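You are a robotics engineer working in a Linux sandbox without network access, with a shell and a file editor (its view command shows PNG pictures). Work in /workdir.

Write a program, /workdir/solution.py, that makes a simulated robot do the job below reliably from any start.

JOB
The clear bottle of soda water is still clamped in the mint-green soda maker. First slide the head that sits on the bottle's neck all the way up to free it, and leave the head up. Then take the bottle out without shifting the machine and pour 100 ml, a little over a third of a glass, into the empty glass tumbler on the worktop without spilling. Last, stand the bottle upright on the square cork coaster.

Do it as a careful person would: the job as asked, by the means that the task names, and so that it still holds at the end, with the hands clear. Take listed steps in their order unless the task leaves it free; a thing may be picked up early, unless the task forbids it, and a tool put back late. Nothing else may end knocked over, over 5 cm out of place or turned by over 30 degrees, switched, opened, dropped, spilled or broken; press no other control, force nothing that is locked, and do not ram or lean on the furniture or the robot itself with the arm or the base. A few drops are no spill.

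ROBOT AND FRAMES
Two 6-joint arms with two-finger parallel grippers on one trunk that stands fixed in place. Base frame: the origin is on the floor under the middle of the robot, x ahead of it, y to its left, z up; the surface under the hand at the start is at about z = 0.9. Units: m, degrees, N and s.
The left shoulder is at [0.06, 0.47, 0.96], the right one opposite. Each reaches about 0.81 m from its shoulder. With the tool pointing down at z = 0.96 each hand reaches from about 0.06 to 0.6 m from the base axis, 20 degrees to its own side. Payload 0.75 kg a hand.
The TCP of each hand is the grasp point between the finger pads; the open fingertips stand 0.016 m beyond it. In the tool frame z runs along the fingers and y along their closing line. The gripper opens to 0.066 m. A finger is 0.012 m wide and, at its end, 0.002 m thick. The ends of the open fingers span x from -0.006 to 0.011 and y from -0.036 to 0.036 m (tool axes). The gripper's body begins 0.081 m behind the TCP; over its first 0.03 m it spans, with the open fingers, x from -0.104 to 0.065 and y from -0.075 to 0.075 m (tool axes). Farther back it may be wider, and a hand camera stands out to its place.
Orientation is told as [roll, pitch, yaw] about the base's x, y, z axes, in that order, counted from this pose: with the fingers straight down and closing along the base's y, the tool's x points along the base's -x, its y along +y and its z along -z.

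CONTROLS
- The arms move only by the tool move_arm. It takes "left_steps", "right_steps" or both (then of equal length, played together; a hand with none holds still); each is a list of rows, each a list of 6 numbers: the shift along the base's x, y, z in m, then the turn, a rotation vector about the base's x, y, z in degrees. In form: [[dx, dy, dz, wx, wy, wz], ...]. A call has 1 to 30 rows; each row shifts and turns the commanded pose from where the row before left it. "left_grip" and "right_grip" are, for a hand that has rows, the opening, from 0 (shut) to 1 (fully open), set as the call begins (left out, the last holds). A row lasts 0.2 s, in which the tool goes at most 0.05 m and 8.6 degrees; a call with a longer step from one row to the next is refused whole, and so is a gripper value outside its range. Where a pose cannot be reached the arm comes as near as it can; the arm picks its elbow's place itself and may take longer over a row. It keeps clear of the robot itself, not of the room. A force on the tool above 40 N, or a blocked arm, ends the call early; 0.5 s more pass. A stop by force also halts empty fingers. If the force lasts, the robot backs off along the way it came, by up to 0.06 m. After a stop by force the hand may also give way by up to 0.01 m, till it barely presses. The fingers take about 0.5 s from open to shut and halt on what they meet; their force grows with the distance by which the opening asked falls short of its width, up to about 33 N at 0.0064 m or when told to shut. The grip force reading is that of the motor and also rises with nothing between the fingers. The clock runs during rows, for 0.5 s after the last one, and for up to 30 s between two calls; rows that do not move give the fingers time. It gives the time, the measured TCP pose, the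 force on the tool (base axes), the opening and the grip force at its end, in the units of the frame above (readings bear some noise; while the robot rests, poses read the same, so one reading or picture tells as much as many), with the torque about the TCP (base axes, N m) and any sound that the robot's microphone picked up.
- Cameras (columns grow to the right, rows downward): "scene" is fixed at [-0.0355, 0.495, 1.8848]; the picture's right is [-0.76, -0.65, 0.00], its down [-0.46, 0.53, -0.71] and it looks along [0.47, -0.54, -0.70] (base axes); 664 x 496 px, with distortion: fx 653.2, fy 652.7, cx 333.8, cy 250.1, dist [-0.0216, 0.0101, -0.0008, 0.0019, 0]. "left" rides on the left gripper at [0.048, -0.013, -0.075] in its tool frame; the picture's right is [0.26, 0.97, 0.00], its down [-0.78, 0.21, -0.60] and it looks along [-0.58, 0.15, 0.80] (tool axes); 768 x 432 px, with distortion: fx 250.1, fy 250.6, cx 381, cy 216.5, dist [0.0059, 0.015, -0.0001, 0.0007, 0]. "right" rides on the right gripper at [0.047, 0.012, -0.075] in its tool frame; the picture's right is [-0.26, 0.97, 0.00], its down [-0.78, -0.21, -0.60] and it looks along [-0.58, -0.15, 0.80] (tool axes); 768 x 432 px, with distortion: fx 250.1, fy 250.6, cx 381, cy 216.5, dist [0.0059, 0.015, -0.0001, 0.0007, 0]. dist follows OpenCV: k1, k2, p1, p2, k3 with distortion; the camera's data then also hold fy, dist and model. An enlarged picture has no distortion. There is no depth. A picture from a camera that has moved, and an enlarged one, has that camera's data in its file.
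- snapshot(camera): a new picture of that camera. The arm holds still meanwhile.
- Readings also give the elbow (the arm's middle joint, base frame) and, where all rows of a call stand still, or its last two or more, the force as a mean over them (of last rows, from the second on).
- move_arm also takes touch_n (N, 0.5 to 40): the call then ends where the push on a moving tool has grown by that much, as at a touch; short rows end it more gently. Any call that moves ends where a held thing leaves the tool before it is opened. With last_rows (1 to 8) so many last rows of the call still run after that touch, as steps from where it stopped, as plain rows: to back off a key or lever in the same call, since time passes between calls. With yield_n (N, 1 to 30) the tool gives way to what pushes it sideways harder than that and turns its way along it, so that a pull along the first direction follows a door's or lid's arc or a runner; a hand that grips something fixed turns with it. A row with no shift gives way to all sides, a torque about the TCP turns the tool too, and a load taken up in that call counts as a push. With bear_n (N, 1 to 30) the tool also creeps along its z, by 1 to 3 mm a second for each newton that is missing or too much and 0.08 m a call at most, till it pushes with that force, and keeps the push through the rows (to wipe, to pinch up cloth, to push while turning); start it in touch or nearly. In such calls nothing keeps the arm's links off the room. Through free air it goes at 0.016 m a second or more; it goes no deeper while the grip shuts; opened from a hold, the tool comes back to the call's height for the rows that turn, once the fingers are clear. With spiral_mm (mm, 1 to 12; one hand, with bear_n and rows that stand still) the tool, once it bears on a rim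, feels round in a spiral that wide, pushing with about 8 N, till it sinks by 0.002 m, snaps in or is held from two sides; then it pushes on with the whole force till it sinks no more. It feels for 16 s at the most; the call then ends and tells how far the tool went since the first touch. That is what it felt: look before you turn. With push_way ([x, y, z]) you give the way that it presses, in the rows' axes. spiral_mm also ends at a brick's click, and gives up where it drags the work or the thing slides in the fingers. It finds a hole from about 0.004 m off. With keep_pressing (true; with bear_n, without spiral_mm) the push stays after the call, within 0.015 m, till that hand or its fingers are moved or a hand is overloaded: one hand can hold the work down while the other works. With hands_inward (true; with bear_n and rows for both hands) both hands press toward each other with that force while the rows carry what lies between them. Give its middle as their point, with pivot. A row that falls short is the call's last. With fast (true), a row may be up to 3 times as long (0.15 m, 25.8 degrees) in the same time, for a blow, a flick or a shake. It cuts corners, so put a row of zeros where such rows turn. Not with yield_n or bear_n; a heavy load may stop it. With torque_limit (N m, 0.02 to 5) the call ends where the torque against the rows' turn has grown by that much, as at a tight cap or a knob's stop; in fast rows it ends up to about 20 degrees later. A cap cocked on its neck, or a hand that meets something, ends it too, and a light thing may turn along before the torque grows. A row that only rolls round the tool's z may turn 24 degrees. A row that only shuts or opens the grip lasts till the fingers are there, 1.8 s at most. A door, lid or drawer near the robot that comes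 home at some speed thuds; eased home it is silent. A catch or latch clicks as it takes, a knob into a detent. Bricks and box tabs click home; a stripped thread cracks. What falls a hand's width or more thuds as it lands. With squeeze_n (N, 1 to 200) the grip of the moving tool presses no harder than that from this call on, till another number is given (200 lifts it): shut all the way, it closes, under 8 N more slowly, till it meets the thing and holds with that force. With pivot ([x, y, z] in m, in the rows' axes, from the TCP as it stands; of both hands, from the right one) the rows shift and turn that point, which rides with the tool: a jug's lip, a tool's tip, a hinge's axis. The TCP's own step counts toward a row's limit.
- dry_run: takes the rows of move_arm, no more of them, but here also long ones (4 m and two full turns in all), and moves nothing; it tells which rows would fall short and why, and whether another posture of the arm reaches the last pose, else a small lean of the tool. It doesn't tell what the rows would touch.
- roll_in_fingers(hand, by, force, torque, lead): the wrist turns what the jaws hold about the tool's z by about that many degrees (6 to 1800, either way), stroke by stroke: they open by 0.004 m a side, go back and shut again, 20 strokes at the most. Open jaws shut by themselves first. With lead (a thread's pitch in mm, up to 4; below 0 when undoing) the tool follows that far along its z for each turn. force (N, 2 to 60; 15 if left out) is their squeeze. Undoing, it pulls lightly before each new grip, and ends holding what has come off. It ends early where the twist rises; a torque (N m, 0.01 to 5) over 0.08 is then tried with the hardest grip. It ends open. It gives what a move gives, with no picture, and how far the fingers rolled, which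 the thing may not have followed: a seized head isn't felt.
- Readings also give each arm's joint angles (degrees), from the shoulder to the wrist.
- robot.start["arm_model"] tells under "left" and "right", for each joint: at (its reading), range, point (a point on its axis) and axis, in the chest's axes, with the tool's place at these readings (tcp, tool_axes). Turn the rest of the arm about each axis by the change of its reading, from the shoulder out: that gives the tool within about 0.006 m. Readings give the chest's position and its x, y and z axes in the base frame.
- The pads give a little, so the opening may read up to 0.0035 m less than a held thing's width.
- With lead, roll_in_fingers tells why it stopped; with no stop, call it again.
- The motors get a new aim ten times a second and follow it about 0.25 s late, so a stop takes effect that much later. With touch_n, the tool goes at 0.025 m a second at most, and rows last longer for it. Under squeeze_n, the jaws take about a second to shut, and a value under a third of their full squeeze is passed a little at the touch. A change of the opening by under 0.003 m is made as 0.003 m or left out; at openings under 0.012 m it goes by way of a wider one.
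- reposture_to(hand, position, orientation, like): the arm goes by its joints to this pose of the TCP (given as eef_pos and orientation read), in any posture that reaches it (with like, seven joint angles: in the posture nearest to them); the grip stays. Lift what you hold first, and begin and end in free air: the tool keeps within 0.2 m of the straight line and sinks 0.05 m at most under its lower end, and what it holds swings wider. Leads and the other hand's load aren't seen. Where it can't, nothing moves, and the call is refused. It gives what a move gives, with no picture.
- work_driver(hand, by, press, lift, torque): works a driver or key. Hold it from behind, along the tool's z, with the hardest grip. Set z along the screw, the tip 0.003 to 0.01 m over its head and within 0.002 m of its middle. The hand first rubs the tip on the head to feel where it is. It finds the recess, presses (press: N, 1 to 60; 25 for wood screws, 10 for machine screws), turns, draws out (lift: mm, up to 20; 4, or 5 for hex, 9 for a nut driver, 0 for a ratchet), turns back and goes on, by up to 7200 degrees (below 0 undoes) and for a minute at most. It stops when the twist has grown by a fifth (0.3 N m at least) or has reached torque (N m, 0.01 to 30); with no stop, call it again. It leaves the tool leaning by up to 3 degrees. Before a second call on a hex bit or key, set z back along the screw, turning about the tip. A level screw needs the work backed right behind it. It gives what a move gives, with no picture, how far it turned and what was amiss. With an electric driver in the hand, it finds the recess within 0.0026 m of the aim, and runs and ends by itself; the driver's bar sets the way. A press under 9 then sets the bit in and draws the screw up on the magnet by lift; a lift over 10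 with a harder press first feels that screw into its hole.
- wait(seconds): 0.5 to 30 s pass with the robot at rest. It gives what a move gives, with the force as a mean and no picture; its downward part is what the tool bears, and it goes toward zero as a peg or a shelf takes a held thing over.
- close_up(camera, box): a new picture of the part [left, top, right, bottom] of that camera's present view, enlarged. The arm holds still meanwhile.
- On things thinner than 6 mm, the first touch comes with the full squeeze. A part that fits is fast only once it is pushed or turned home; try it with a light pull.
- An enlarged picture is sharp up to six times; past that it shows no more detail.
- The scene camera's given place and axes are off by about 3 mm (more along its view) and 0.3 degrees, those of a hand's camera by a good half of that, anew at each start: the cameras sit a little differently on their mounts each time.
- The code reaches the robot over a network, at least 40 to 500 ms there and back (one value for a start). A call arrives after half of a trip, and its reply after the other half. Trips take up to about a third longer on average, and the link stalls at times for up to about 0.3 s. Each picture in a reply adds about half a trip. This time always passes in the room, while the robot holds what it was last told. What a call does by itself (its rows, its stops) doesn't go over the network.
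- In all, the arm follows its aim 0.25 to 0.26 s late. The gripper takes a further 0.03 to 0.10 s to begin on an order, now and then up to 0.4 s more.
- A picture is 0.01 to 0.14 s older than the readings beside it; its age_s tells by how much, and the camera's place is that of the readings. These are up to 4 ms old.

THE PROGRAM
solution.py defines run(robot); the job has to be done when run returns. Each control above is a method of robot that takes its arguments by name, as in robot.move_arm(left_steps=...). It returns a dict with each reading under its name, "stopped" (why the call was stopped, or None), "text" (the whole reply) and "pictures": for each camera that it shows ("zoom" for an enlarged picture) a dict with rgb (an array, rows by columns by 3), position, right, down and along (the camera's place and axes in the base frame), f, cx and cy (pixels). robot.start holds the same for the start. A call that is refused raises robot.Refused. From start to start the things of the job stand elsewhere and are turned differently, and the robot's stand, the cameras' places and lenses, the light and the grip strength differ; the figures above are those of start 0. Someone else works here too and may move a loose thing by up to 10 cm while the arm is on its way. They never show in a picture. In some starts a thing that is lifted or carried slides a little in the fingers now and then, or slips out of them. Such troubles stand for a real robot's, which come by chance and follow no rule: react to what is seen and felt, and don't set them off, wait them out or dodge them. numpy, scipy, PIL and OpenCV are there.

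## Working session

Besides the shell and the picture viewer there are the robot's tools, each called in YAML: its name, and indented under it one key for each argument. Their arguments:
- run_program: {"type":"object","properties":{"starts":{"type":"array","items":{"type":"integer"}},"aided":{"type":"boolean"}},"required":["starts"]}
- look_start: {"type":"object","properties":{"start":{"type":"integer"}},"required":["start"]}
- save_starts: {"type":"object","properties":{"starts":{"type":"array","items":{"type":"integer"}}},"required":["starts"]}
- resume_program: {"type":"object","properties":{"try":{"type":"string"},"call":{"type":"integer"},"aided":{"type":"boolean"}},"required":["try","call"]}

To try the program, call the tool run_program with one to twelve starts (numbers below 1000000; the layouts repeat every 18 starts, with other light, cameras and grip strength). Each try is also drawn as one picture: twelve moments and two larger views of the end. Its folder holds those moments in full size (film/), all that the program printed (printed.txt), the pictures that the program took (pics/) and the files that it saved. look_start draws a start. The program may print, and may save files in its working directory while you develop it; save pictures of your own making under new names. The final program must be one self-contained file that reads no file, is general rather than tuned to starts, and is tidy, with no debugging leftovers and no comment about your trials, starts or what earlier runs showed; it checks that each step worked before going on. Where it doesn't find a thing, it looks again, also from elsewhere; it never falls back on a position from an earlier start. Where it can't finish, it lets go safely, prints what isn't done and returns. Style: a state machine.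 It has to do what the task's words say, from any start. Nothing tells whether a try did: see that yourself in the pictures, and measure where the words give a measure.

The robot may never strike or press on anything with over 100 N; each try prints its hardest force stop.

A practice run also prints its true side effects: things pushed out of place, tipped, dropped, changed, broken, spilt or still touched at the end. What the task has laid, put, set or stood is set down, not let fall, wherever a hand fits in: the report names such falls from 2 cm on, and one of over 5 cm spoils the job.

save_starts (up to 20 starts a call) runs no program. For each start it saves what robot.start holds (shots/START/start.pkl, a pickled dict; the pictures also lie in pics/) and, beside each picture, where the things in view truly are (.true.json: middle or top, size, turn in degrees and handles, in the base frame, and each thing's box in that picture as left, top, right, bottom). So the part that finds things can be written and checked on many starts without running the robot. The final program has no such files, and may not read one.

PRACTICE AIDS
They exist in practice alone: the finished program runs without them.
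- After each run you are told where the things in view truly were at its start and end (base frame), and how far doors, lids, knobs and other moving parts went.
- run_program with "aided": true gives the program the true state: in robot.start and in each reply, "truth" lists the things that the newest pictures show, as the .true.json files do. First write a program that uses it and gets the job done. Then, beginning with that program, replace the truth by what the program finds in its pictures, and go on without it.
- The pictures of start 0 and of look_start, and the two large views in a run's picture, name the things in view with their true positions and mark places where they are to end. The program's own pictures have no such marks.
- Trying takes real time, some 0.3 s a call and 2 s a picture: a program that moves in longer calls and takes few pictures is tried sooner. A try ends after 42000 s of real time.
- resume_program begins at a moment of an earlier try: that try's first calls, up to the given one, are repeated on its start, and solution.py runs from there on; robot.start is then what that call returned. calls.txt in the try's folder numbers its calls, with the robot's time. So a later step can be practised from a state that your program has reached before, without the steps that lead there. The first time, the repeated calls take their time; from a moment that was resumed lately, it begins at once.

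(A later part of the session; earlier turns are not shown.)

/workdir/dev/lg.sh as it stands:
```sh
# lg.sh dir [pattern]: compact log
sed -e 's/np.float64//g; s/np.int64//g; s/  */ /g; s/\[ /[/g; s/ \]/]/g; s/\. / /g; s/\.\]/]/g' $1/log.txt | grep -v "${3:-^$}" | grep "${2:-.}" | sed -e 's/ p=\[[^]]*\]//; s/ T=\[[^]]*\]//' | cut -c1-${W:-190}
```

run_program:
  starts: [17,5,7,0,19,27,29,32]
  aided: true

```text
start 17: the program ran to its end; ended at 266 s after 139 calls; force stops 0; side effects: none; picture: runs/030_start17/film.png
truly, at the start (base frame, m): soda maker head middle [0.511, 0.15, 1.139], slid to 0.055 (shut 0.0, open 0.055); soda bottle middle [0.511, 0.165, 1.01], turned 90.0 degrees; tumbler middle [0.444, -0.067, 0.95], turned -105.0 degrees; cork coaster middle [0.385, -0.319, 0.902], turned -139.0 degrees; kitchen scale tare button middle [0.374, 0.255, 0.919], slid to -0.0 (shut 0.0, open 0.002); kitchen scale middle [0.46, 0.31, 0.909], turned -90.0 degrees; stand mixer beater middle [0.55, 0.7, 1.031], turned to 0.0 degrees (shut 0.0, open 180.0); mixer bowl middle [0.55, 0.682, 1.016], turned -90.0 degrees; stand mixer head middle [0.631, 0.7, 1.186], turned to -0.0 degrees (shut 0.0, open 50.0); slow cooker heat dial middle [0.543, -0.2, 0.952], turned to 210.0 degrees (shut 210.0, open 0.0); sandwich press plate middle [0.643, -0.65, 0.993], turned to -0.0 degrees (shut 0.0, open 100.0)
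truly, at the end (base frame, m): soda maker head middle [0.511, 0.15, 1.194], slid to 0.0 (shut 0.0, open 0.055); soda bottle middle [0.381, -0.314, 0.999], turned 44.0 degrees; tumbler middle [0.444, -0.067, 0.95], turned -105.0 degrees; cork coaster middle [0.385, -0.319, 0.902], turned -138.0 degrees; kitchen scale tare button middle [0.374, 0.255, 0.919], slid to -0.0 (shut 0.0, open 0.002); kitchen scale middle [0.46, 0.31, 0.909], turned -90.0 degrees; soda gas button middle [0.512, 0.05, 1.234], slid to -0.0 (shut 0.0, open 0.003); slow cooker heat dial middle [0.543, -0.2, 0.952], turned to 210.0 degrees (shut 210.0, open 0.0); soda maker middle [0.512, 0.115, 1.065], turned -180.0 degrees; slow cooker lid middle [0.673, -0.2, 1.105], turned -90.0 degrees; slow cooker middle [0.673, -0.2, 0.99], turned -90.0 degrees
truly, parts that move: soda maker head slides from 0 (shut) to 55 (open) mm: 55 at the start, -0 to 55 on the way, 0 at the end; kitchen scale tare button slides from 0 (shut) to 2 (open) mm: -0 at the start, -0 to -0 on the way, -0 at the end; stand mixer beater turns from 0 (shut) to 180 (open) degrees: 0 at the start, 0 to 0 on the way, 0 at the end; stand mixer head turns from 0 (shut) to 50 (open) degrees: -0 at the start, -0 to -0 on the way, -0 at the end; slow cooker heat dial turns from 210 (shut) to 0 (open) degrees: 210 at the start, 210 to 210 on the way, 210 at the end; sandwich press plate turns from 0 (shut) to 100 (open) degrees: -0 at the start, -0 to -0 on the way, -0 at the end; soda gas button slides from 0 (shut) to 3 (open) mm: -0 at the start, -0 to -0 on the way, -0 at the end; napkin drawer slides from 0 (shut) to 350 (open) mm: 0 at the start, 0 to 0 on the way, 0 at the end
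Done, with 95 ml in the tumbler.

start 5: the program ran to its end; ended at 309 s after 148 calls; force stops 0; side effects: none; picture: runs/030_start5/film.png
truly, at the start (base frame, m): soda maker head middle [0.511, 0.15, 1.139], slid to 0.055 (shut 0.0, open 0.055); soda bottle middle [0.511, 0.165, 1.01], turned 90.0 degrees; tumbler middle [0.38, 0.014, 0.95], turned 108.0 degrees; cork coaster middle [0.355, -0.21, 0.902], turned 174.0 degrees; kitchen scale tare button middle [0.374, 0.255, 0.919], slid to -0.0 (shut 0.0, open 0.002); kitchen scale middle [0.46, 0.31, 0.909], turned -90.0 degrees; stand mixer beater middle [0.55, 0.7, 1.031], turned to 0.0 degrees (shut 0.0, open 180.0); mixer bowl middle [0.55, 0.682, 1.016], turned -90.0 degrees; stand mixer head middle [0.631, 0.7, 1.186], turned to -0.0 degrees (shut 0.0, open 50.0); slow cooker heat dial middle [0.543, -0.2, 0.952], turned to 210.0 degrees (shut 210.0, open 0.0); sandwich press plate middle [0.643, -0.65, 0.993], turned to -0.0 degrees (shut 0.0, open 100.0); sandwich press switch middle [0.529, -0.76, 0.928], turned to -7.0 degrees (shut -7.0, open 7.0)
truly, at the end (base frame, m): soda maker head middle [0.512, 0.151, 1.194], slid to 0.0001 (shut 0.0, open 0.055); soda bottle middle [0.359, -0.208, 0.999], turned 55.0 degrees; tumbler middle [0.38, 0.014, 0.95], turned 108.0 degrees; cork coaster middle [0.355, -0.21, 0.902], turned 174.0 degrees; kitchen scale tare button middle [0.374, 0.255, 0.919], slid to -0.0 (shut 0.0, open 0.002); kitchen scale middle [0.46, 0.311, 0.909], turned -90.0 degrees; soda gas button middle [0.512, 0.051, 1.234], slid to -0.0 (shut 0.0, open 0.003); slow cooker heat dial middle [0.543, -0.2, 0.952], turned to 210.0 degrees (shut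 210.0, open 0.0); soda maker middle [0.512, 0.116, 1.065], turned -180.0 degrees; slow cooker lid middle [0.673, -0.2, 1.105], turned -90.0 degrees; slow cooker middle [0.673, -0.2, 0.99], turned -90.0 degrees
truly, parts that move: soda maker head slides from 0 (shut) to 55 (open) mm: 55 at the start, -0 to 55 on the way, 0.1 at the end; kitchen scale tare button slides from 0 (shut) to 2 (open) mm: -0 at the start, -0 to -0 on the way, -0 at the end; stand mixer beater turns from 0 (shut) to 180 (open) degrees: 0 at the start, 0 to 0 on the way, 0 at the end; stand mixer head turns from 0 (shut) to 50 (open) degrees: -0 at the start, -0 to -0 on the way, -0 at the end; slow cooker heat dial turns from 210 (shut) to 0 (open) degrees: 210 at the start, 210 to 210 on the way, 210 at the end; sandwich press plate turns from 0 (shut) to 100 (open) degrees: -0 at the start, -0 to -0 on the way, -0 at the end; sandwich press switch turns from -7 (shut) to 7 (open) degrees: -7 at the start, -7 to -7 on the way, -7 at the end; soda gas button slides from 0 (shut) to 3 (open) mm: -0 at the start, -0 to -0 on the way, -0 at the end
take_out: the left arm was stopped: stopped in row 7 (left hand): the held thing left the tool; the commanded pose is now the measured one
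Done, with 97 ml in the tumbler.

start 7: the program ran to its end; ended at 423 s after 229 calls; force stops 0; side effects: none; picture: runs/030_start7/film.png
truly, at the start (base frame, m): soda maker head middle [0.561, 0.25, 1.139], slid to 0.055 (shut 0.0, open 0.055); soda bottle middle [0.561, 0.265, 1.01], turned 90.0 degrees; tumbler middle [0.517, -0.046, 0.95], turned -148.0 degrees; cork coaster middle [0.476, -0.201, 0.902], turned -36.0 degrees; kitchen scale middle [0.51, 0.41, 0.909], turned -90.0 degrees; sandwich press switch middle [0.579, -0.66, 0.928], turned to -7.0 degrees (shut -7.0, open 7.0); soda gas button middle [0.561, 0.15, 1.234], slid to -0.0 (shut 0.0, open 0.003); soda maker middle [0.561, 0.215, 1.065], turned -180.0 degrees; sandwich press plate middle [0.693, -0.55, 0.993], turned to -0.0 degrees (shut 0.0, open 100.0)
truly, at the end (base frame, m): soda maker head middle [0.561, 0.251, 1.194], slid to 0.0001 (shut 0.0, open 0.055); soda bottle middle [0.476, -0.196, 0.999], turned 48.0 degrees; tumbler middle [0.517, -0.046, 0.95], turned -148.0 degrees; cork coaster middle [0.476, -0.201, 0.902], turned -36.0 degrees; soda gas button middle [0.562, 0.151, 1.234], slid to -0.0 (shut 0.0, open 0.003); soda maker middle [0.562, 0.216, 1.065], turned -180.0 degrees; kitchen scale middle [0.51, 0.411, 0.909], turned -90.0 degrees; slow cooker heat dial middle [0.593, -0.1, 0.952], turned to 210.0 degrees (shut 210.0, open 0.0)
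truly, parts that move: soda maker head slides from 0 (shut) to 55 (open) mm: 55 at the start, -0 to 55 on the way, 0.1 at the end; sandwich press switch turns from -7 (shut) to 7 (open) degrees: -7 at the start, -7 to -7 on the way, -7 at the end; soda gas button slides from 0 (shut) to 3 (open) mm: -0 at the start, -0 to -0 on the way, -0 at the end; sandwich press plate turns from 0 (shut) to 100 (open) degrees: -0 at the start, -0 to -0 on the way, -0 at the end; slow cooker heat dial turns from 210 (shut) to 0 (open) degrees: 210 at the start, 210 to 210 on the way, 210 at the end; kitchen scale tare button slides from 0 (shut) to 2 (open) mm: -0 at the start, -0 to -0 on the way, -0 at the end; napkin drawer slides from 0 (shut) to 350 (open) mm: 0 at the start, 0 to 0 on the way, 0 at the end; slow cooker wall switch turns from 0 (shut) to 18 (open) degrees: 18 at the start, 18 to 18 on the way, 18 at the end
take_out: the left arm was stopped: stopped in row 7 (left hand): the held thing left the tool; the commanded pose is now the measured one
take_out: the left arm was stopped: stopped in row 7 (left hand): the held thing left the tool; the commanded pose is now the measured one
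take_out: the left arm was stopped: stopped in row 6 (left hand): the held thing left the tool; the commanded pose is now the measured one
Done, with 96 ml in the tumbler.

start 0: the program ran to its end; ended at 291 s after 162 calls; force stops 0; side effects: none; picture: runs/030_start0/film.png
truly, at the start (base frame, m): soda maker head middle [0.511, 0.15, 1.139], slid to 0.055 (shut 0.0, open 0.055); soda bottle middle [0.511, 0.165, 1.01], turned 90.0 degrees; tumbler middle [0.472, -0.082, 0.95], turned -30.0 degrees; cork coaster middle [0.47, -0.357, 0.902], turned 23.0 degrees; kitchen scale tare button middle [0.374, 0.255, 0.919], slid to -0.0 (shut 0.0, open 0.002); kitchen scale middle [0.46, 0.31, 0.909], turned -90.0 degrees; stand mixer beater middle [0.55, 0.7, 1.031], turned to 0.0 degrees (shut 0.0, open 180.0); mixer bowl middle [0.55, 0.682, 1.016], turned -90.0 degrees; stand mixer head middle [0.631, 0.7, 1.186], turned to -0.0 degrees (shut 0.0, open 50.0); slow cooker heat dial middle [0.543, -0.2, 0.952], turned to 210.0 degrees (shut 210.0, open 0.0); sandwich press plate middle [0.643, -0.65, 0.993], turned to -0.0 degrees (shut 0.0, open 100.0); sandwich press switch middle [0.529, -0.76, 0.928], turned to -7.0 degrees (shut -7.0, open 7.0)
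truly, at the end (base frame, m): soda maker head middle [0.51, 0.151, 1.193], slid to 0.0001 (shut 0.0, open 0.055); soda bottle middle [0.469, -0.355, 0.999], turned 36.0 degrees; tumbler middle [0.472, -0.082, 0.95], turned -30.0 degrees; cork coaster middle [0.47, -0.357, 0.902], turned 23.0 degrees; kitchen scale tare button middle [0.374, 0.255, 0.919], slid to -0.0 (shut 0.0, open 0.002); kitchen scale middle [0.46, 0.311, 0.909], turned -90.0 degrees; soda gas button middle [0.511, 0.051, 1.234], slid to -0.0 (shut 0.0, open 0.003); slow cooker heat dial middle [0.543, -0.2, 0.952], turned to 210.0 degrees (shut 210.0, open 0.0); soda maker middle [0.51, 0.116, 1.065], turned -179.0 degrees; slow cooker lid middle [0.673, -0.2, 1.105], turned -90.0 degrees; slow cooker middle [0.673, -0.2, 0.99], turned -90.0 degrees
truly, parts that move: soda maker head slides from 0 (shut) to 55 (open) mm: 55 at the start, -0 to 55 on the way, 0.1 at the end; kitchen scale tare button slides from 0 (shut) to 2 (open) mm: -0 at the start, -0 to -0 on the way, -0 at the end; stand mixer beater turns from 0 (shut) to 180 (open) degrees: 0 at the start, 0 to 0 on the way, 0 at the end; stand mixer head turns from 0 (shut) to 50 (open) degrees: -0 at the start, -0 to -0 on the way, -0 at the end; slow cooker heat dial turns from 210 (shut) to 0 (open) degrees: 210 at the start, 210 to 210 on the way, 210 at the end; sandwich press plate turns from 0 (shut) to 100 (open) degrees: -0 at the start, -0 to -0 on the way, -0 at the end; sandwich press switch turns from -7 (shut) to 7 (open) degrees: -7 at the start, -7 to -7 on the way, -7 at the end; soda gas button slides from 0 (shut) to 3 (open) mm: -0 at the start, -0 to -0 on the way, -0 at the end
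take_out: the left arm was stopped: stopped in row 8 (left hand): the held thing left the tool; the commanded pose is now the measured one
Done, with 92 ml in the tumbler.

start 19: the program ran to its end; ended at 284 s after 149 calls; force stops 0; side effects: none; picture: runs/030_start19/film.png
truly, at the start (base frame, m): soda maker head middle [0.511, 0.25, 1.139], slid to 0.055 (shut 0.0, open 0.055); soda bottle middle [0.511, 0.265, 1.01], turned 90.0 degrees; tumbler middle [0.343, 0.12, 0.95], turned -27.0 degrees; cork coaster middle [0.454, -0.231, 0.902], turned -60.0 degrees; kitchen scale tare button middle [0.374, 0.355, 0.919], slid to -0.0 (shut 0.0, open 0.002); kitchen scale middle [0.46, 0.41, 0.909], turned -90.0 degrees; sandwich press switch middle [0.529, -0.66, 0.928], turned to -7.0 degrees (shut -7.0, open 7.0); sandwich press plate middle [0.643, -0.55, 0.993], turned to -0.0 degrees (shut 0.0, open 100.0); soda gas button middle [0.511, 0.15, 1.234], slid to -0.0 (shut 0.0, open 0.003); soda maker middle [0.511, 0.215, 1.065], turned -180.0 degrees; sandwich press middle [0.666, -0.55, 0.934], turned -90.0 degrees; stand mixer beater middle [0.55, 0.8, 1.031], turned to 0.0 degrees (shut 0.0, open 180.0); mixer bowl middle [0.55, 0.782, 1.016], turned -90.0 degrees
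truly, at the end (base frame, m): soda maker head middle [0.51, 0.253, 1.194], slid to 0.0 (shut 0.0, open 0.055); soda bottle middle [0.454, -0.228, 0.999], turned 44.0 degrees; tumbler middle [0.343, 0.12, 0.95], turned -27.0 degrees; cork coaster middle [0.454, -0.231, 0.902], turned -60.0 degrees; soda gas button middle [0.512, 0.153, 1.234], slid to -0.0 (shut 0.0, open 0.003); kitchen scale tare button middle [0.375, 0.355, 0.919], slid to -0.0 (shut 0.0, open 0.002); soda maker middle [0.511, 0.218, 1.065], turned -179.0 degrees; kitchen scale middle [0.46, 0.412, 0.909], turned -89.0 degrees; slow cooker heat dial middle [0.543, -0.1, 0.952], turned to 210.0 degrees (shut 210.0, open 0.0); slow cooker lid middle [0.673, -0.1, 1.105], turned -90.0 degrees; sandwich press plate middle [0.643, -0.55, 0.993], turned to -0.0 degrees (shut 0.0, open 100.0)
truly, parts that move: soda maker head slides from 0 (shut) to 55 (open) mm: 55 at the start, -0 to 55 on the way, 0 at the end; kitchen scale tare button slides from 0 (shut) to 2 (open) mm: -0 at the start, -0 to -0 on the way, -0 at the end; sandwich press switch turns from -7 (shut) to 7 (open) degrees: -7 at the start, -7 to -7 on the way, -7 at the end; sandwich press plate turns from 0 (shut) to 100 (open) degrees: -0 at the start, -0 to -0 on the way, -0 at the end; soda gas button slides from 0 (shut) to 3 (open) mm: -0 at the start, -0 to -0 on the way, -0 at the end; stand mixer beater turns from 0 (shut) to 180 (open) degrees: 0 at the start, 0 to 0 on the way, 0 at the end; slow cooker heat dial turns from 210 (shut) to 0 (open) degrees: 210 at the start, 210 to 210 on the way, 210 at the end; napkin drawer slides from 0 (shut) to 350 (open) mm: 0 at the start, 0 to 0 on the way, 0 at the end
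Done, with 93 ml in the tumbler.

start 27: the program ran to its end; ended at 245 s after 136 calls; force stops 0; side effects: none; picture: runs/030_start27/film.png
truly, at the start (base frame, m): soda maker head middle [0.511, 0.15, 1.139], slid to 0.055 (shut 0.0, open 0.055); soda bottle middle [0.511, 0.165, 1.01], turned 90.0 degrees; tumbler middle [0.367, -0.123, 0.95], turned -108.0 degrees; cork coaster middle [0.401, -0.316, 0.902], turned -19.0 degrees; kitchen scale tare button middle [0.374, 0.255, 0.919], slid to -0.0 (shut 0.0, open 0.002); kitchen scale middle [0.46, 0.31, 0.909], turned -90.0 degrees; stand mixer beater middle [0.55, 0.7, 1.031], turned to 0.0 degrees (shut 0.0, open 180.0); mixer bowl middle [0.55, 0.682, 1.016], turned -90.0 degrees; stand mixer head middle [0.631, 0.7, 1.186], turned to -0.0 degrees (shut 0.0, open 50.0); slow cooker heat dial middle [0.543, -0.2, 0.952], turned to 210.0 degrees (shut 210.0, open 0.0); sandwich press plate middle [0.643, -0.65, 0.993], turned to -0.0 degrees (shut 0.0, open 100.0); stand mixer speed dial middle [0.705, 0.627, 1.188], turned to 0.0 degrees (shut 0.0, open 120.0)
truly, at the end (base frame, m): soda maker head middle [0.511, 0.151, 1.193], slid to 0.0003 (shut 0.0, open 0.055); soda bottle middle [0.4, -0.315, 0.999], turned 44.0 degrees; tumbler middle [0.367, -0.123, 0.95], turned -108.0 degrees; cork coaster middle [0.401, -0.316, 0.902], turned -19.0 degrees; kitchen scale tare button middle [0.374, 0.255, 0.919], slid to -0.0 (shut 0.0, open 0.002); kitchen scale middle [0.46, 0.31, 0.909], turned -90.0 degrees; soda gas button middle [0.512, 0.051, 1.234], slid to -0.0 (shut 0.0, open 0.003); soda maker middle [0.511, 0.116, 1.065], turned -180.0 degrees; slow cooker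 heat dial middle [0.543, -0.2, 0.952], turned to 210.0 degrees (shut 210.0, open 0.0); slow cooker lid middle [0.673, -0.2, 1.105], turned -90.0 degrees; slow cooker middle [0.673, -0.2, 0.99], turned -90.0 degrees
truly, parts that move: soda maker head slides from 0 (shut) to 55 (open) mm: 55 at the start, 0.3 to 55 on the way, 0.3 at the end; kitchen scale tare button slides from 0 (shut) to 2 (open) mm: -0 at the start, -0 to -0 on the way, -0 at the end; stand mixer beater turns from 0 (shut) to 180 (open) degrees: 0 at the start, 0 to 0 on the way, 0 at the end; stand mixer head turns from 0 (shut) to 50 (open) degrees: -0 at the start, -0 to -0 on the way, -0 at the end; slow cooker heat dial turns from 210 (shut) to 0 (open) degrees: 210 at the start, 210 to 210 on the way, 210 at the end; sandwich press plate turns from 0 (shut) to 100 (open) degrees: -0 at the start, -0 to -0 on the way, -0 at the end; stand mixer speed dial turns from 0 (shut) to 120 (open) degrees: 0 at the start, 0 to 0 on the way, 0 at the end; soda gas button slides from 0 (shut) to 3 (open) mm: -0 at the start, -0 to -0 on the way, -0 at the end
Done, with 97 ml in the tumbler.

start 29: the program ran to its end; ended at 282 s after 163 calls; force stops 0; side effects: none; picture: runs/030_start29/film.png
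truly, at the start (base frame, m): soda maker head middle [0.561, 0.25, 1.139], slid to 0.055 (shut 0.0, open 0.055); soda bottle middle [0.561, 0.265, 1.01], turned 90.0 degrees; tumbler middle [0.394, 0.063, 0.95], turned -126.0 degrees; cork coaster middle [0.467, -0.153, 0.902], turned 156.0 degrees; kitchen scale middle [0.51, 0.41, 0.909], turned -90.0 degrees; sandwich press switch middle [0.579, -0.66, 0.928], turned to -7.0 degrees (shut -7.0, open 7.0); soda gas button middle [0.561, 0.15, 1.234], slid to -0.0 (shut 0.0, open 0.003); soda maker middle [0.561, 0.215, 1.065], turned -180.0 degrees; sandwich press plate middle [0.693, -0.55, 0.993], turned to -0.0 degrees (shut 0.0, open 100.0)
truly, at the end (base frame, m): soda maker head middle [0.562, 0.251, 1.194], slid to 0.0001 (shut 0.0, open 0.055); soda bottle middle [0.469, -0.146, 0.999], turned 62.0 degrees; tumbler middle [0.394, 0.063, 0.95], turned -126.0 degrees; cork coaster middle [0.467, -0.153, 0.902], turned 156.0 degrees; soda gas button middle [0.562, 0.15, 1.234], slid to -0.0 (shut 0.0, open 0.003); soda maker middle [0.562, 0.215, 1.065], turned -180.0 degrees; kitchen scale middle [0.51, 0.41, 0.909], turned -90.0 degrees; slow cooker heat dial middle [0.593, -0.1, 0.952], turned to 210.0 degrees (shut 210.0, open 0.0)
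truly, parts that move: soda maker head slides from 0 (shut) to 55 (open) mm: 55 at the start, -0 to 55 on the way, 0.1 at the end; sandwich press switch turns from -7 (shut) to 7 (open) degrees: -7 at the start, -7 to -7 on the way, -7 at the end; soda gas button slides from 0 (shut) to 3 (open) mm: -0 at the start, -0 to -0 on the way, -0 at the end; sandwich press plate turns from 0 (shut) to 100 (open) degrees: -0 at the start, -0 to -0 on the way, -0 at the end; slow cooker heat dial turns from 210 (shut) to 0 (open) degrees: 210 at the start, 210 to 210 on the way, 210 at the end; kitchen scale tare button slides from 0 (shut) to 2 (open) mm: -0 at the start, -0 to -0 on the way, -0 at the end; napkin drawer slides from 0 (shut) to 350 (open) mm: 0 at the start, 0 to 0 on the way, 0 at the end; whisk drawer slides from 0 (shut) to 350 (open) mm: 0 at the start, 0 to 0 on the way, 0 at the end
Done, with 102 ml in the tumbler.

start 32: the program ran to its end; ended at 270 s after 143 calls; force stops 0; side effects: none; picture: runs/030_start32/film.png
truly, at the start (base frame, m): soda maker head middle [0.561, 0.2, 1.139], slid to 0.055 (shut 0.0, open 0.055); soda bottle middle [0.561, 0.215, 1.01], turned 90.0 degrees; tumbler middle [0.412, 0.068, 0.95], turned 95.0 degrees; cork coaster middle [0.451, -0.21, 0.902], turned 139.0 degrees; kitchen scale middle [0.51, 0.36, 0.909], turned -90.0 degrees; stand mixer beater middle [0.6, 0.75, 1.031], turned to 0.0 degrees (shut 0.0, open 180.0); sandwich press switch middle [0.579, -0.71, 0.928], turned to -7.0 degrees (shut -7.0, open 7.0); mixer bowl middle [0.6, 0.732, 1.016], turned -90.0 degrees; sandwich press plate middle [0.693, -0.6, 0.993], turned to -0.0 degrees (shut 0.0, open 100.0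)
truly, at the end (base frame, m): soda maker head middle [0.562, 0.201, 1.194], slid to 0.0 (shut 0.0, open 0.055); soda bottle middle [0.452, -0.205, 0.999], turned 56.0 degrees; tumbler middle [0.412, 0.068, 0.95], turned 95.0 degrees; cork coaster middle [0.451, -0.21, 0.902], turned 139.0 degrees; soda gas button middle [0.562, 0.101, 1.234], slid to -0.0 (shut 0.0, open 0.003); soda maker middle [0.562, 0.166, 1.065], turned -180.0 degrees; kitchen scale middle [0.51, 0.361, 0.909], turned -90.0 degrees; slow cooker heat dial middle [0.593, -0.15, 0.952], turned to 210.0 degrees (shut 210.0, open 0.0)
truly, parts that move: soda maker head slides from 0 (shut) to 55 (open) mm: 55 at the start, 0 to 55 on the way, 0 at the end; stand mixer beater turns from 0 (shut) to 180 (open) degrees: 0 at the start, 0 to 0 on the way, 0 at the end; sandwich press switch turns from -7 (shut) to 7 (open) degrees: -7 at the start, -7 to -7 on the way, -7 at the end; sandwich press plate turns from 0 (shut) to 100 (open) degrees: -0 at the start, -0 to -0 on the way, -0 at the end; soda gas button slides from 0 (shut) to 3 (open) mm: -0 at the start, -0 to -0 on the way, -0 at the end; slow cooker heat dial turns from 210 (shut) to 0 (open) degrees: 210 at the start, 210 to 210 on the way, 210 at the end; kitchen scale tare button slides from 0 (shut) to 2 (open) mm: -0 at the start, -0 to -0 on the way, -0 at the end; napkin drawer slides from 0 (shut) to 350 (open) mm: 0 at the start, 0 to 0 on the way, 0 at the end
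Done, with 94 ml in the tumbler.
```

```bash
cd /workdir; for s in 7 5 0; do echo "--- $s"; W=200 sh dev/lg.sh runs/030_start$s | sed -n '/== take_out/,/== park/p' | sed 's/head=[^B]*//; s/ rot=\[[^]]*\]//; s/ q=\[[^]]*\]//; s/the commanded.*//' | grep -v '^travel\|^R:\|^machine\|^ring\|^seat\|^at neck\|^==' | cut -c1-120; done
```

```text
--- 7
shut: t=151.3 err=[1 -0.1 1.9] gap=0.0341 F=[0 -2 -3] B=[0.562, 0.271, 1.012] tilt=3
mouth [5.3 -1.4 7.8] 0.32 [11.1 -0.1 -0.9] 0.0341
shut: t=160.3 err=[-0.8 1.5 1.2] gap=0.0342 F=[9 -6 -1] B=[0.562, 0.273, 1.012] tilt=2
mouth [9.7 0.6 6.9] 0.23 [16.1 1.5 0.9] 0.0342
shut: t=166.2 err=[-0.2 0.1 0.9] gap=0.0339 F=[-1 1 -4] B=[0.562, 0.272, 1.012] tilt=2
mouth [7 -2 7.9] 0.3 [12.8 0 0.1] 0.0339
!! take_out the left arm was stopped: stopped in row 7 (left hand): the held thing left the tool; 
L: t=169.4 gap=0.0 F=[2 -2 2] B=[0.561, 0.268, 1.01] tilt=0
shut: t=200.1 err=[0.4 -0.7 -0.1] gap=0.0341 F=[-0 -2 4] B=[0.561, 0.272, 1.012] tilt=3
mouth [6.1 0.4 8.8] 0.23 [13.1 -0.7 -0.3] 0.0341
!! take_out the left arm was stopped: stopped in row 7 (left hand): the held thing left the tool; 
L: t=203.3 gap=0.0 F=[2 -2 3] B=[0.561, 0.264, 1.01] tilt=0
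shut: t=233.0 err=[0.9 0.9 2.2] gap=0.0339 F=[-4 2 1] B=[0.561, 0.269, 1.012] tilt=3
mouth [4.2 -0.7 9.5] 0.35 [10.8 1 -0.8] 0.0339
shut: t=240.8 err=[0.4 -2.6 -0] gap=0.0342 F=[-10 6 -0] B=[0.561, 0.268, 1.012] tilt=2
mouth [22.5 -3.7 -0.5] 0.2 [17.8 -2.6 -0.5] 0.0342
shut: t=250.8 err=[-0.5 1 2] gap=0.0339 F=[7 -6 -0] B=[0.561, 0.271, 1.012] tilt=3
mouth [5.3 -1.1 10.1] 0.31 [11.9 1 0.6] 0.0339
!! take_out the left arm was stopped: stopped in row 6 (left hand): the held thing left the tool; 
L: t=253.8 gap=0.0 F=[3 -2 2] B=[0.563, 0.267, 1.01] tilt=0
shut: t=281.7 err=[1.8 1 -0.2] gap=0.0315 F=[-7 4 1] B=[0.563, 0.267, 1.011] tilt=0
mouth [13.2 0.8 1.7] 0.43 [13.2 1 -1.7] 0.0315
lift: t=284.7 gap=0.0315 F=[0 -2 -15] B=[0.564, 0.268, 1.034] tilt=0
mouth [13 0.5 1.8] 0.53 [13.2 1 -1.7] 0.0315
out: t=289.0 gap=0.0315 F=[13 -10 -5] B=[0.431, 0.277, 1.034] tilt=1
--- 5
shut: t=127.4 err=[1.2 -0.2 -2.1] gap=0.0317 F=[-11 8 -0] B=[0.512, 0.165, 1.011] tilt=0
mouth [12.2 1.3 3.2] 0.42 [15.1 0.1 -1.2] 0.0317
!! take_out the left arm was stopped: stopped in row 7 (left hand): the held thing left the tool; 
L: t=130.9 gap=0.0 F=[0 1 -1] B=[0.513, 0.165, 1.01] tilt=0
shut: t=159.3 err=[1.2 -0.2 -1.7] gap=0.0317 F=[-9 7 0] B=[0.513, 0.165, 1.011] tilt=0
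mouth [11.8 1.5 3.8] 0.42 [14.6 0.2 -1.2] 0.0317
lift: t=162.7 gap=0.0317 F=[-0 -1 -14] B=[0.514, 0.164, 1.043] tilt=1
mouth [13.5 1.3 1.8] 0.32 [11.8 0.2 -1.2] 0.0317
lift more: t=167.5 gap=0.0317 F=[2 1 -13] B=[0.515, 0.166, 1.037] tilt=0
out: t=171.1 gap=0.031 F=[11 -13 -6] B=[0.384, 0.198, 1.034] tilt=2
--- 0
shut: t=118.3 err=[0.7 0 0.3] gap=0.031 F=[-9 8 0] B=[0.51, 0.165, 1.011] tilt=0
mouth [13.5 1.2 1.6] 0.45 [12.7 0.2 -0.6] 0.031
!! take_out the left arm was stopped: stopped in row 8 (left hand): the held thing left the tool; 
L: t=121.7 gap=0.0 F=[2 -2 2] B=[0.51, 0.165, 1.01] tilt=0
shut: t=149.1 err=[0.5 -1.3 -0.2] gap=0.0307 F=[-10 11 0] B=[0.51, 0.164, 1.011] tilt=0
mouth [15.1 -0.4 -1] 0.5 [13.2 -1.2 -0.8] 0.0307
shut: t=158.6 err=[-0.2 0.8 -0.8] gap=0.031 F=[0 0 6] B=[0.51, 0.166, 1.011] tilt=1
mouth [14.7 -0.8 -0.3] 0.46 [12.3 0.7 0.4] 0.031
lift: t=161.3 gap=0.031 F=[-1 1 -15] B=[0.51, 0.163, 1.031] tilt=1
mouth [14.4 -0.5 -0] 0.46 [14.7 0.7 0.4] 0.031
out: t=165.4 gap=0.03 F=[9 -13 -4] B=[0.377, 0.195, 1.033] tilt=2
```

```bash
cd /workdir; for d in runs/030_*; do echo $d; sed -n '/== park/,$p' $d/log.txt | grep '^mouth' | sed 's/np.float64//g; s/mouth//' | tr -s ' ' | tr '\n' ';' | cut -c1-600; echo; grep '^upright\|^tilted' $d/log.txt | sed 's/:.*gap=/ gap=/; s/F=.*tilt/tilt/; s/ T=.*//' | tr '\n' ' '; echo; done
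```

```text
runs/030_start0
 [12.5 -0.1 -4.2] 0.42 [14.4 0.7 0.4] 0.03; [13.8 0.5 7.4] 0.35 [13.3 0.9 5.2] 0.0338; [13.9 -0.1 6.9] 0.36 [13.8 0.9 5.2] 0.0338; [13.4 0.3 8.3] 0.49 [13.9 0.9 5.2] 0.0338; [14.1 1. 7.3] 0.38 [13.4 0.9 5.2] 0.0335;

tilted gap=0.0338 tilt=70 upright gap=0.0335 tilt=1 
runs/030_start17
 [12. -0.2 -1.8] 0.46 [11.8 -0.5 1.4] 0.0302; [14.4 0.8 3.2] 0.45 [13.2 0.3 4.1] 0.032; [11.4 0.2 5.3] 0.42 [14.4 0.3 4.1] 0.032; [13.5 0.8 3.9] 0.57 [11.4 0.3 4.1] 0.032; [12.8 1.5 3.6] 0.41 [13.5 0.3 4.1] 0.0319;

tilted gap=0.032 tilt=70 upright gap=0.0319 tilt=1 
runs/030_start19
 [13.1 0.8 0.3] 0.52 [11.4 -0.9 -0.7] 0.0312; [13.1 0.8 6.5] 0.29 [13.5 0.3 5.6] 0.033; [13.8 1.8 6.9] 0.42 [13.5 0.3 5.6] 0.033; [13.5 0.7 7.1] 0.29 [13.8 0.3 5.6] 0.033; [11.9 1. 8.2] 0.41 [13.8 0.3 5.6] 0.033;

tilted gap=0.033 tilt=70 upright gap=0.033 tilt=1 
runs/030_start27
 [13.3 0.1 -0.5] 0.46 [13.5 0.5 -0.5] 0.0317; [12.8 -0.8 4.7] 0.44 [13.6 -0.6 4.5] 0.0325; [12.3 -0.6 4.6] 0.4 [12.8 -0.6 4.5] 0.0325; [12.7 -0.4 3.9] 0.54 [12.3 -0.6 4.5] 0.0325; [12.4 0.4 3. ] 0.46 [12.7 -0.6 4.5] 0.0323;

tilted gap=0.0325 tilt=70 upright gap=0.0323 tilt=0 
runs/030_start29
 [13. 0.4 2.2] 0.46 [12.5 -1.3 -0.6] 0.0317; [ 9.9 -0.2 4.3] 0.38 [10. -1. 3.9] 0.0326; [11.4 -0.9 5.6] 0.4 [12.5 0.2 4.4] 0.0326; [12.2 -0.3 5.1] 0.42 [11.4 0.2 4.4] 0.0326; [13.6 -0.7 2.9] 0.43 [12.2 0.2 4.4] 0.0326; [23.6 3. 7.6] 0.42 [13.6 0.2 4.4] 0.0323;

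tilted gap=0.0323 tilt=70 upright gap=0.0323 tilt=2 
runs/030_start32
 [13.1 1.9 1.3] 0.44 [12.1 0. 0.5] 0.0316; [11.9 0.7 6.9] 0.33 [13.8 -0.6 6.1] 0.0335; [12. 0.4 7. ] 0.4 [11.9 -0.6 6.1] 0.0335; [11.2 0.1 6.7] 0.43 [12. -0.6 6.1] 0.0335; [11. 0.8 6. ] 0.41 [11.2 -0.6 6.1] 0.0328;

tilted gap=0.0331 tilt=70 upright gap=0.0328 tilt=1 
runs/030_start5
 [ 6.2 1.2 -0. ] 0.52 [13.5 0.2 -1.2] 0.031; [12.8 1.7 7.1] 0.28 [13.7 -1.8 5. ] 0.034; [15.1 0.4 5.2] 0.3 [13.7 -1.8 5. ] 0.034; [12.5 2.1 7.6] 0.33 [13.7 -1.8 5. ] 0.034; [11.4 1.1 9.5] 0.37 [12.5 -1.8 5. ] 0.0333;

tilted gap=0.034 tilt=69 upright gap=0.0333 tilt=1 
runs/030_start7
 [12.6 0.4 1.5] 0.53 [13. 1. -1.7] 0.0315; [12.8 -0.1 5.8] 0.41 [12.1 0.1 6.2] 0.0321; [13. -0.6 5.5] 0.41 [12.8 0.1 6.2] 0.0321; [10.6 -0.4 2.4] 0.55 [13. 0.1 6.2] 0.0313; [10.5 0.8 1.8] 0.47 [10.6 0.1 6.2] 0.0311;

tilted gap=0.0312 tilt=69 upright gap=0.0311 tilt=2 
```

```bash
cd /workdir; wc -l dev/*.py; cat dev/build.sh; cat dev/main.py; cat dev/e6.py
```

```text
   216 dev/arm.py
   123 dev/base.py
    16 dev/c1.py
    25 dev/c2.py
    49 dev/dbg.py
    49 dev/e1.py
    68 dev/e2.py
    18 dev/e3.py
    55 dev/e4.py
    16 dev/e5.py
    13 dev/e6.py
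    27 dev/e7.py
    28 dev/e7b.py
    22 dev/f1.py
    10 dev/f2.py
    89 dev/find.py
    23 dev/fr.py
    20 dev/fr2.py
     8 dev/fr3.py
    23 dev/g1.py
   156 dev/glass.py
   655 dev/job.py
   575 dev/job_026.py
   618 dev/job_027.py
   630 dev/job_028.py
   352 dev/job_old.py
    13 dev/k1.py
    10 dev/k2.py
    26 dev/k3.py
  1138 dev/last_full.py
     4 dev/lib.py
    38 dev/m1.py
   131 dev/mach.py
    12 dev/main.py
    61 dev/mock.py
    10 dev/mont.py
    11 dev/ov.py
   102 dev/reg.py
    66 dev/shape.py
  1520 dev/sol_027.py
  1573 dev/sol_028.py
     8 dev/t1.py
    17 dev/t10.py
     8 dev/t11.py
    19 dev/t12.py
     9 dev/t13.py
    22 dev/t14.py
     7 dev/t15.py
    10 dev/t2.py
    20 dev/t3.py
     8 dev/t4.py
    30 dev/t5.py
    14 dev/t6.py
    14 dev/t7.py
     8 dev/t8.py
    10 dev/t9.py
     9 dev/v1.py
     9 dev/v2.py
    10 dev/v3.py
    11 dev/v4.py
     4 dev/v5.py
    14 dev/w1.py
    23 dev/w2.py
     8 dev/w3.py
    12 dev/w4.py
     8 dev/w5.py
    14 dev/w6.py
    15 dev/w7.py
    14 dev/w8.py
    14 dev/w9.py
    15 dev/x1.py
    19 dev/x2.py
    13 dev/x3.py
    14 dev/x4.py
    21 dev/x5.py
    20 dev/x6.py
  9070 total
cd /workdir/dev; cat base.py reg.py mach.py shape.py glass.py find.py arm.py dbg.py job.py $1 > ../solution.py


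def run(robot):
    job, state = Job(robot), 'survey'
    while state is not None:
        try:
            state = getattr(job, state)()
        except (Halt, robot.Refused) as mishap:
            print(f'{state}: {mishap}')
            job.mishaps += 1
            state = None if state == 'give_up' else 'recover' if job.mishaps <= 8 else 'give_up'
    job.report()
RESUME=None
STOP=None
def run(robot):
    job,state=restore(RESUME,robot) if RESUME else (Job(Counted(robot)),'survey')
    while state is not None and state!=STOP:
        keep(job,state)
        try:
            state = getattr(job, state)()
        except (Halt, robot.Refused) as mishap:
            print(f'{state}: {mishap}'); note('!!',state,mishap); log(job.left,'L'); log(job.right,'R')
            job.mishaps += 1
            state = None if state == 'give_up' else 'recover' if job.mishaps <= 8 else 'give_up'
    keep(job,'end'); job.report()
```

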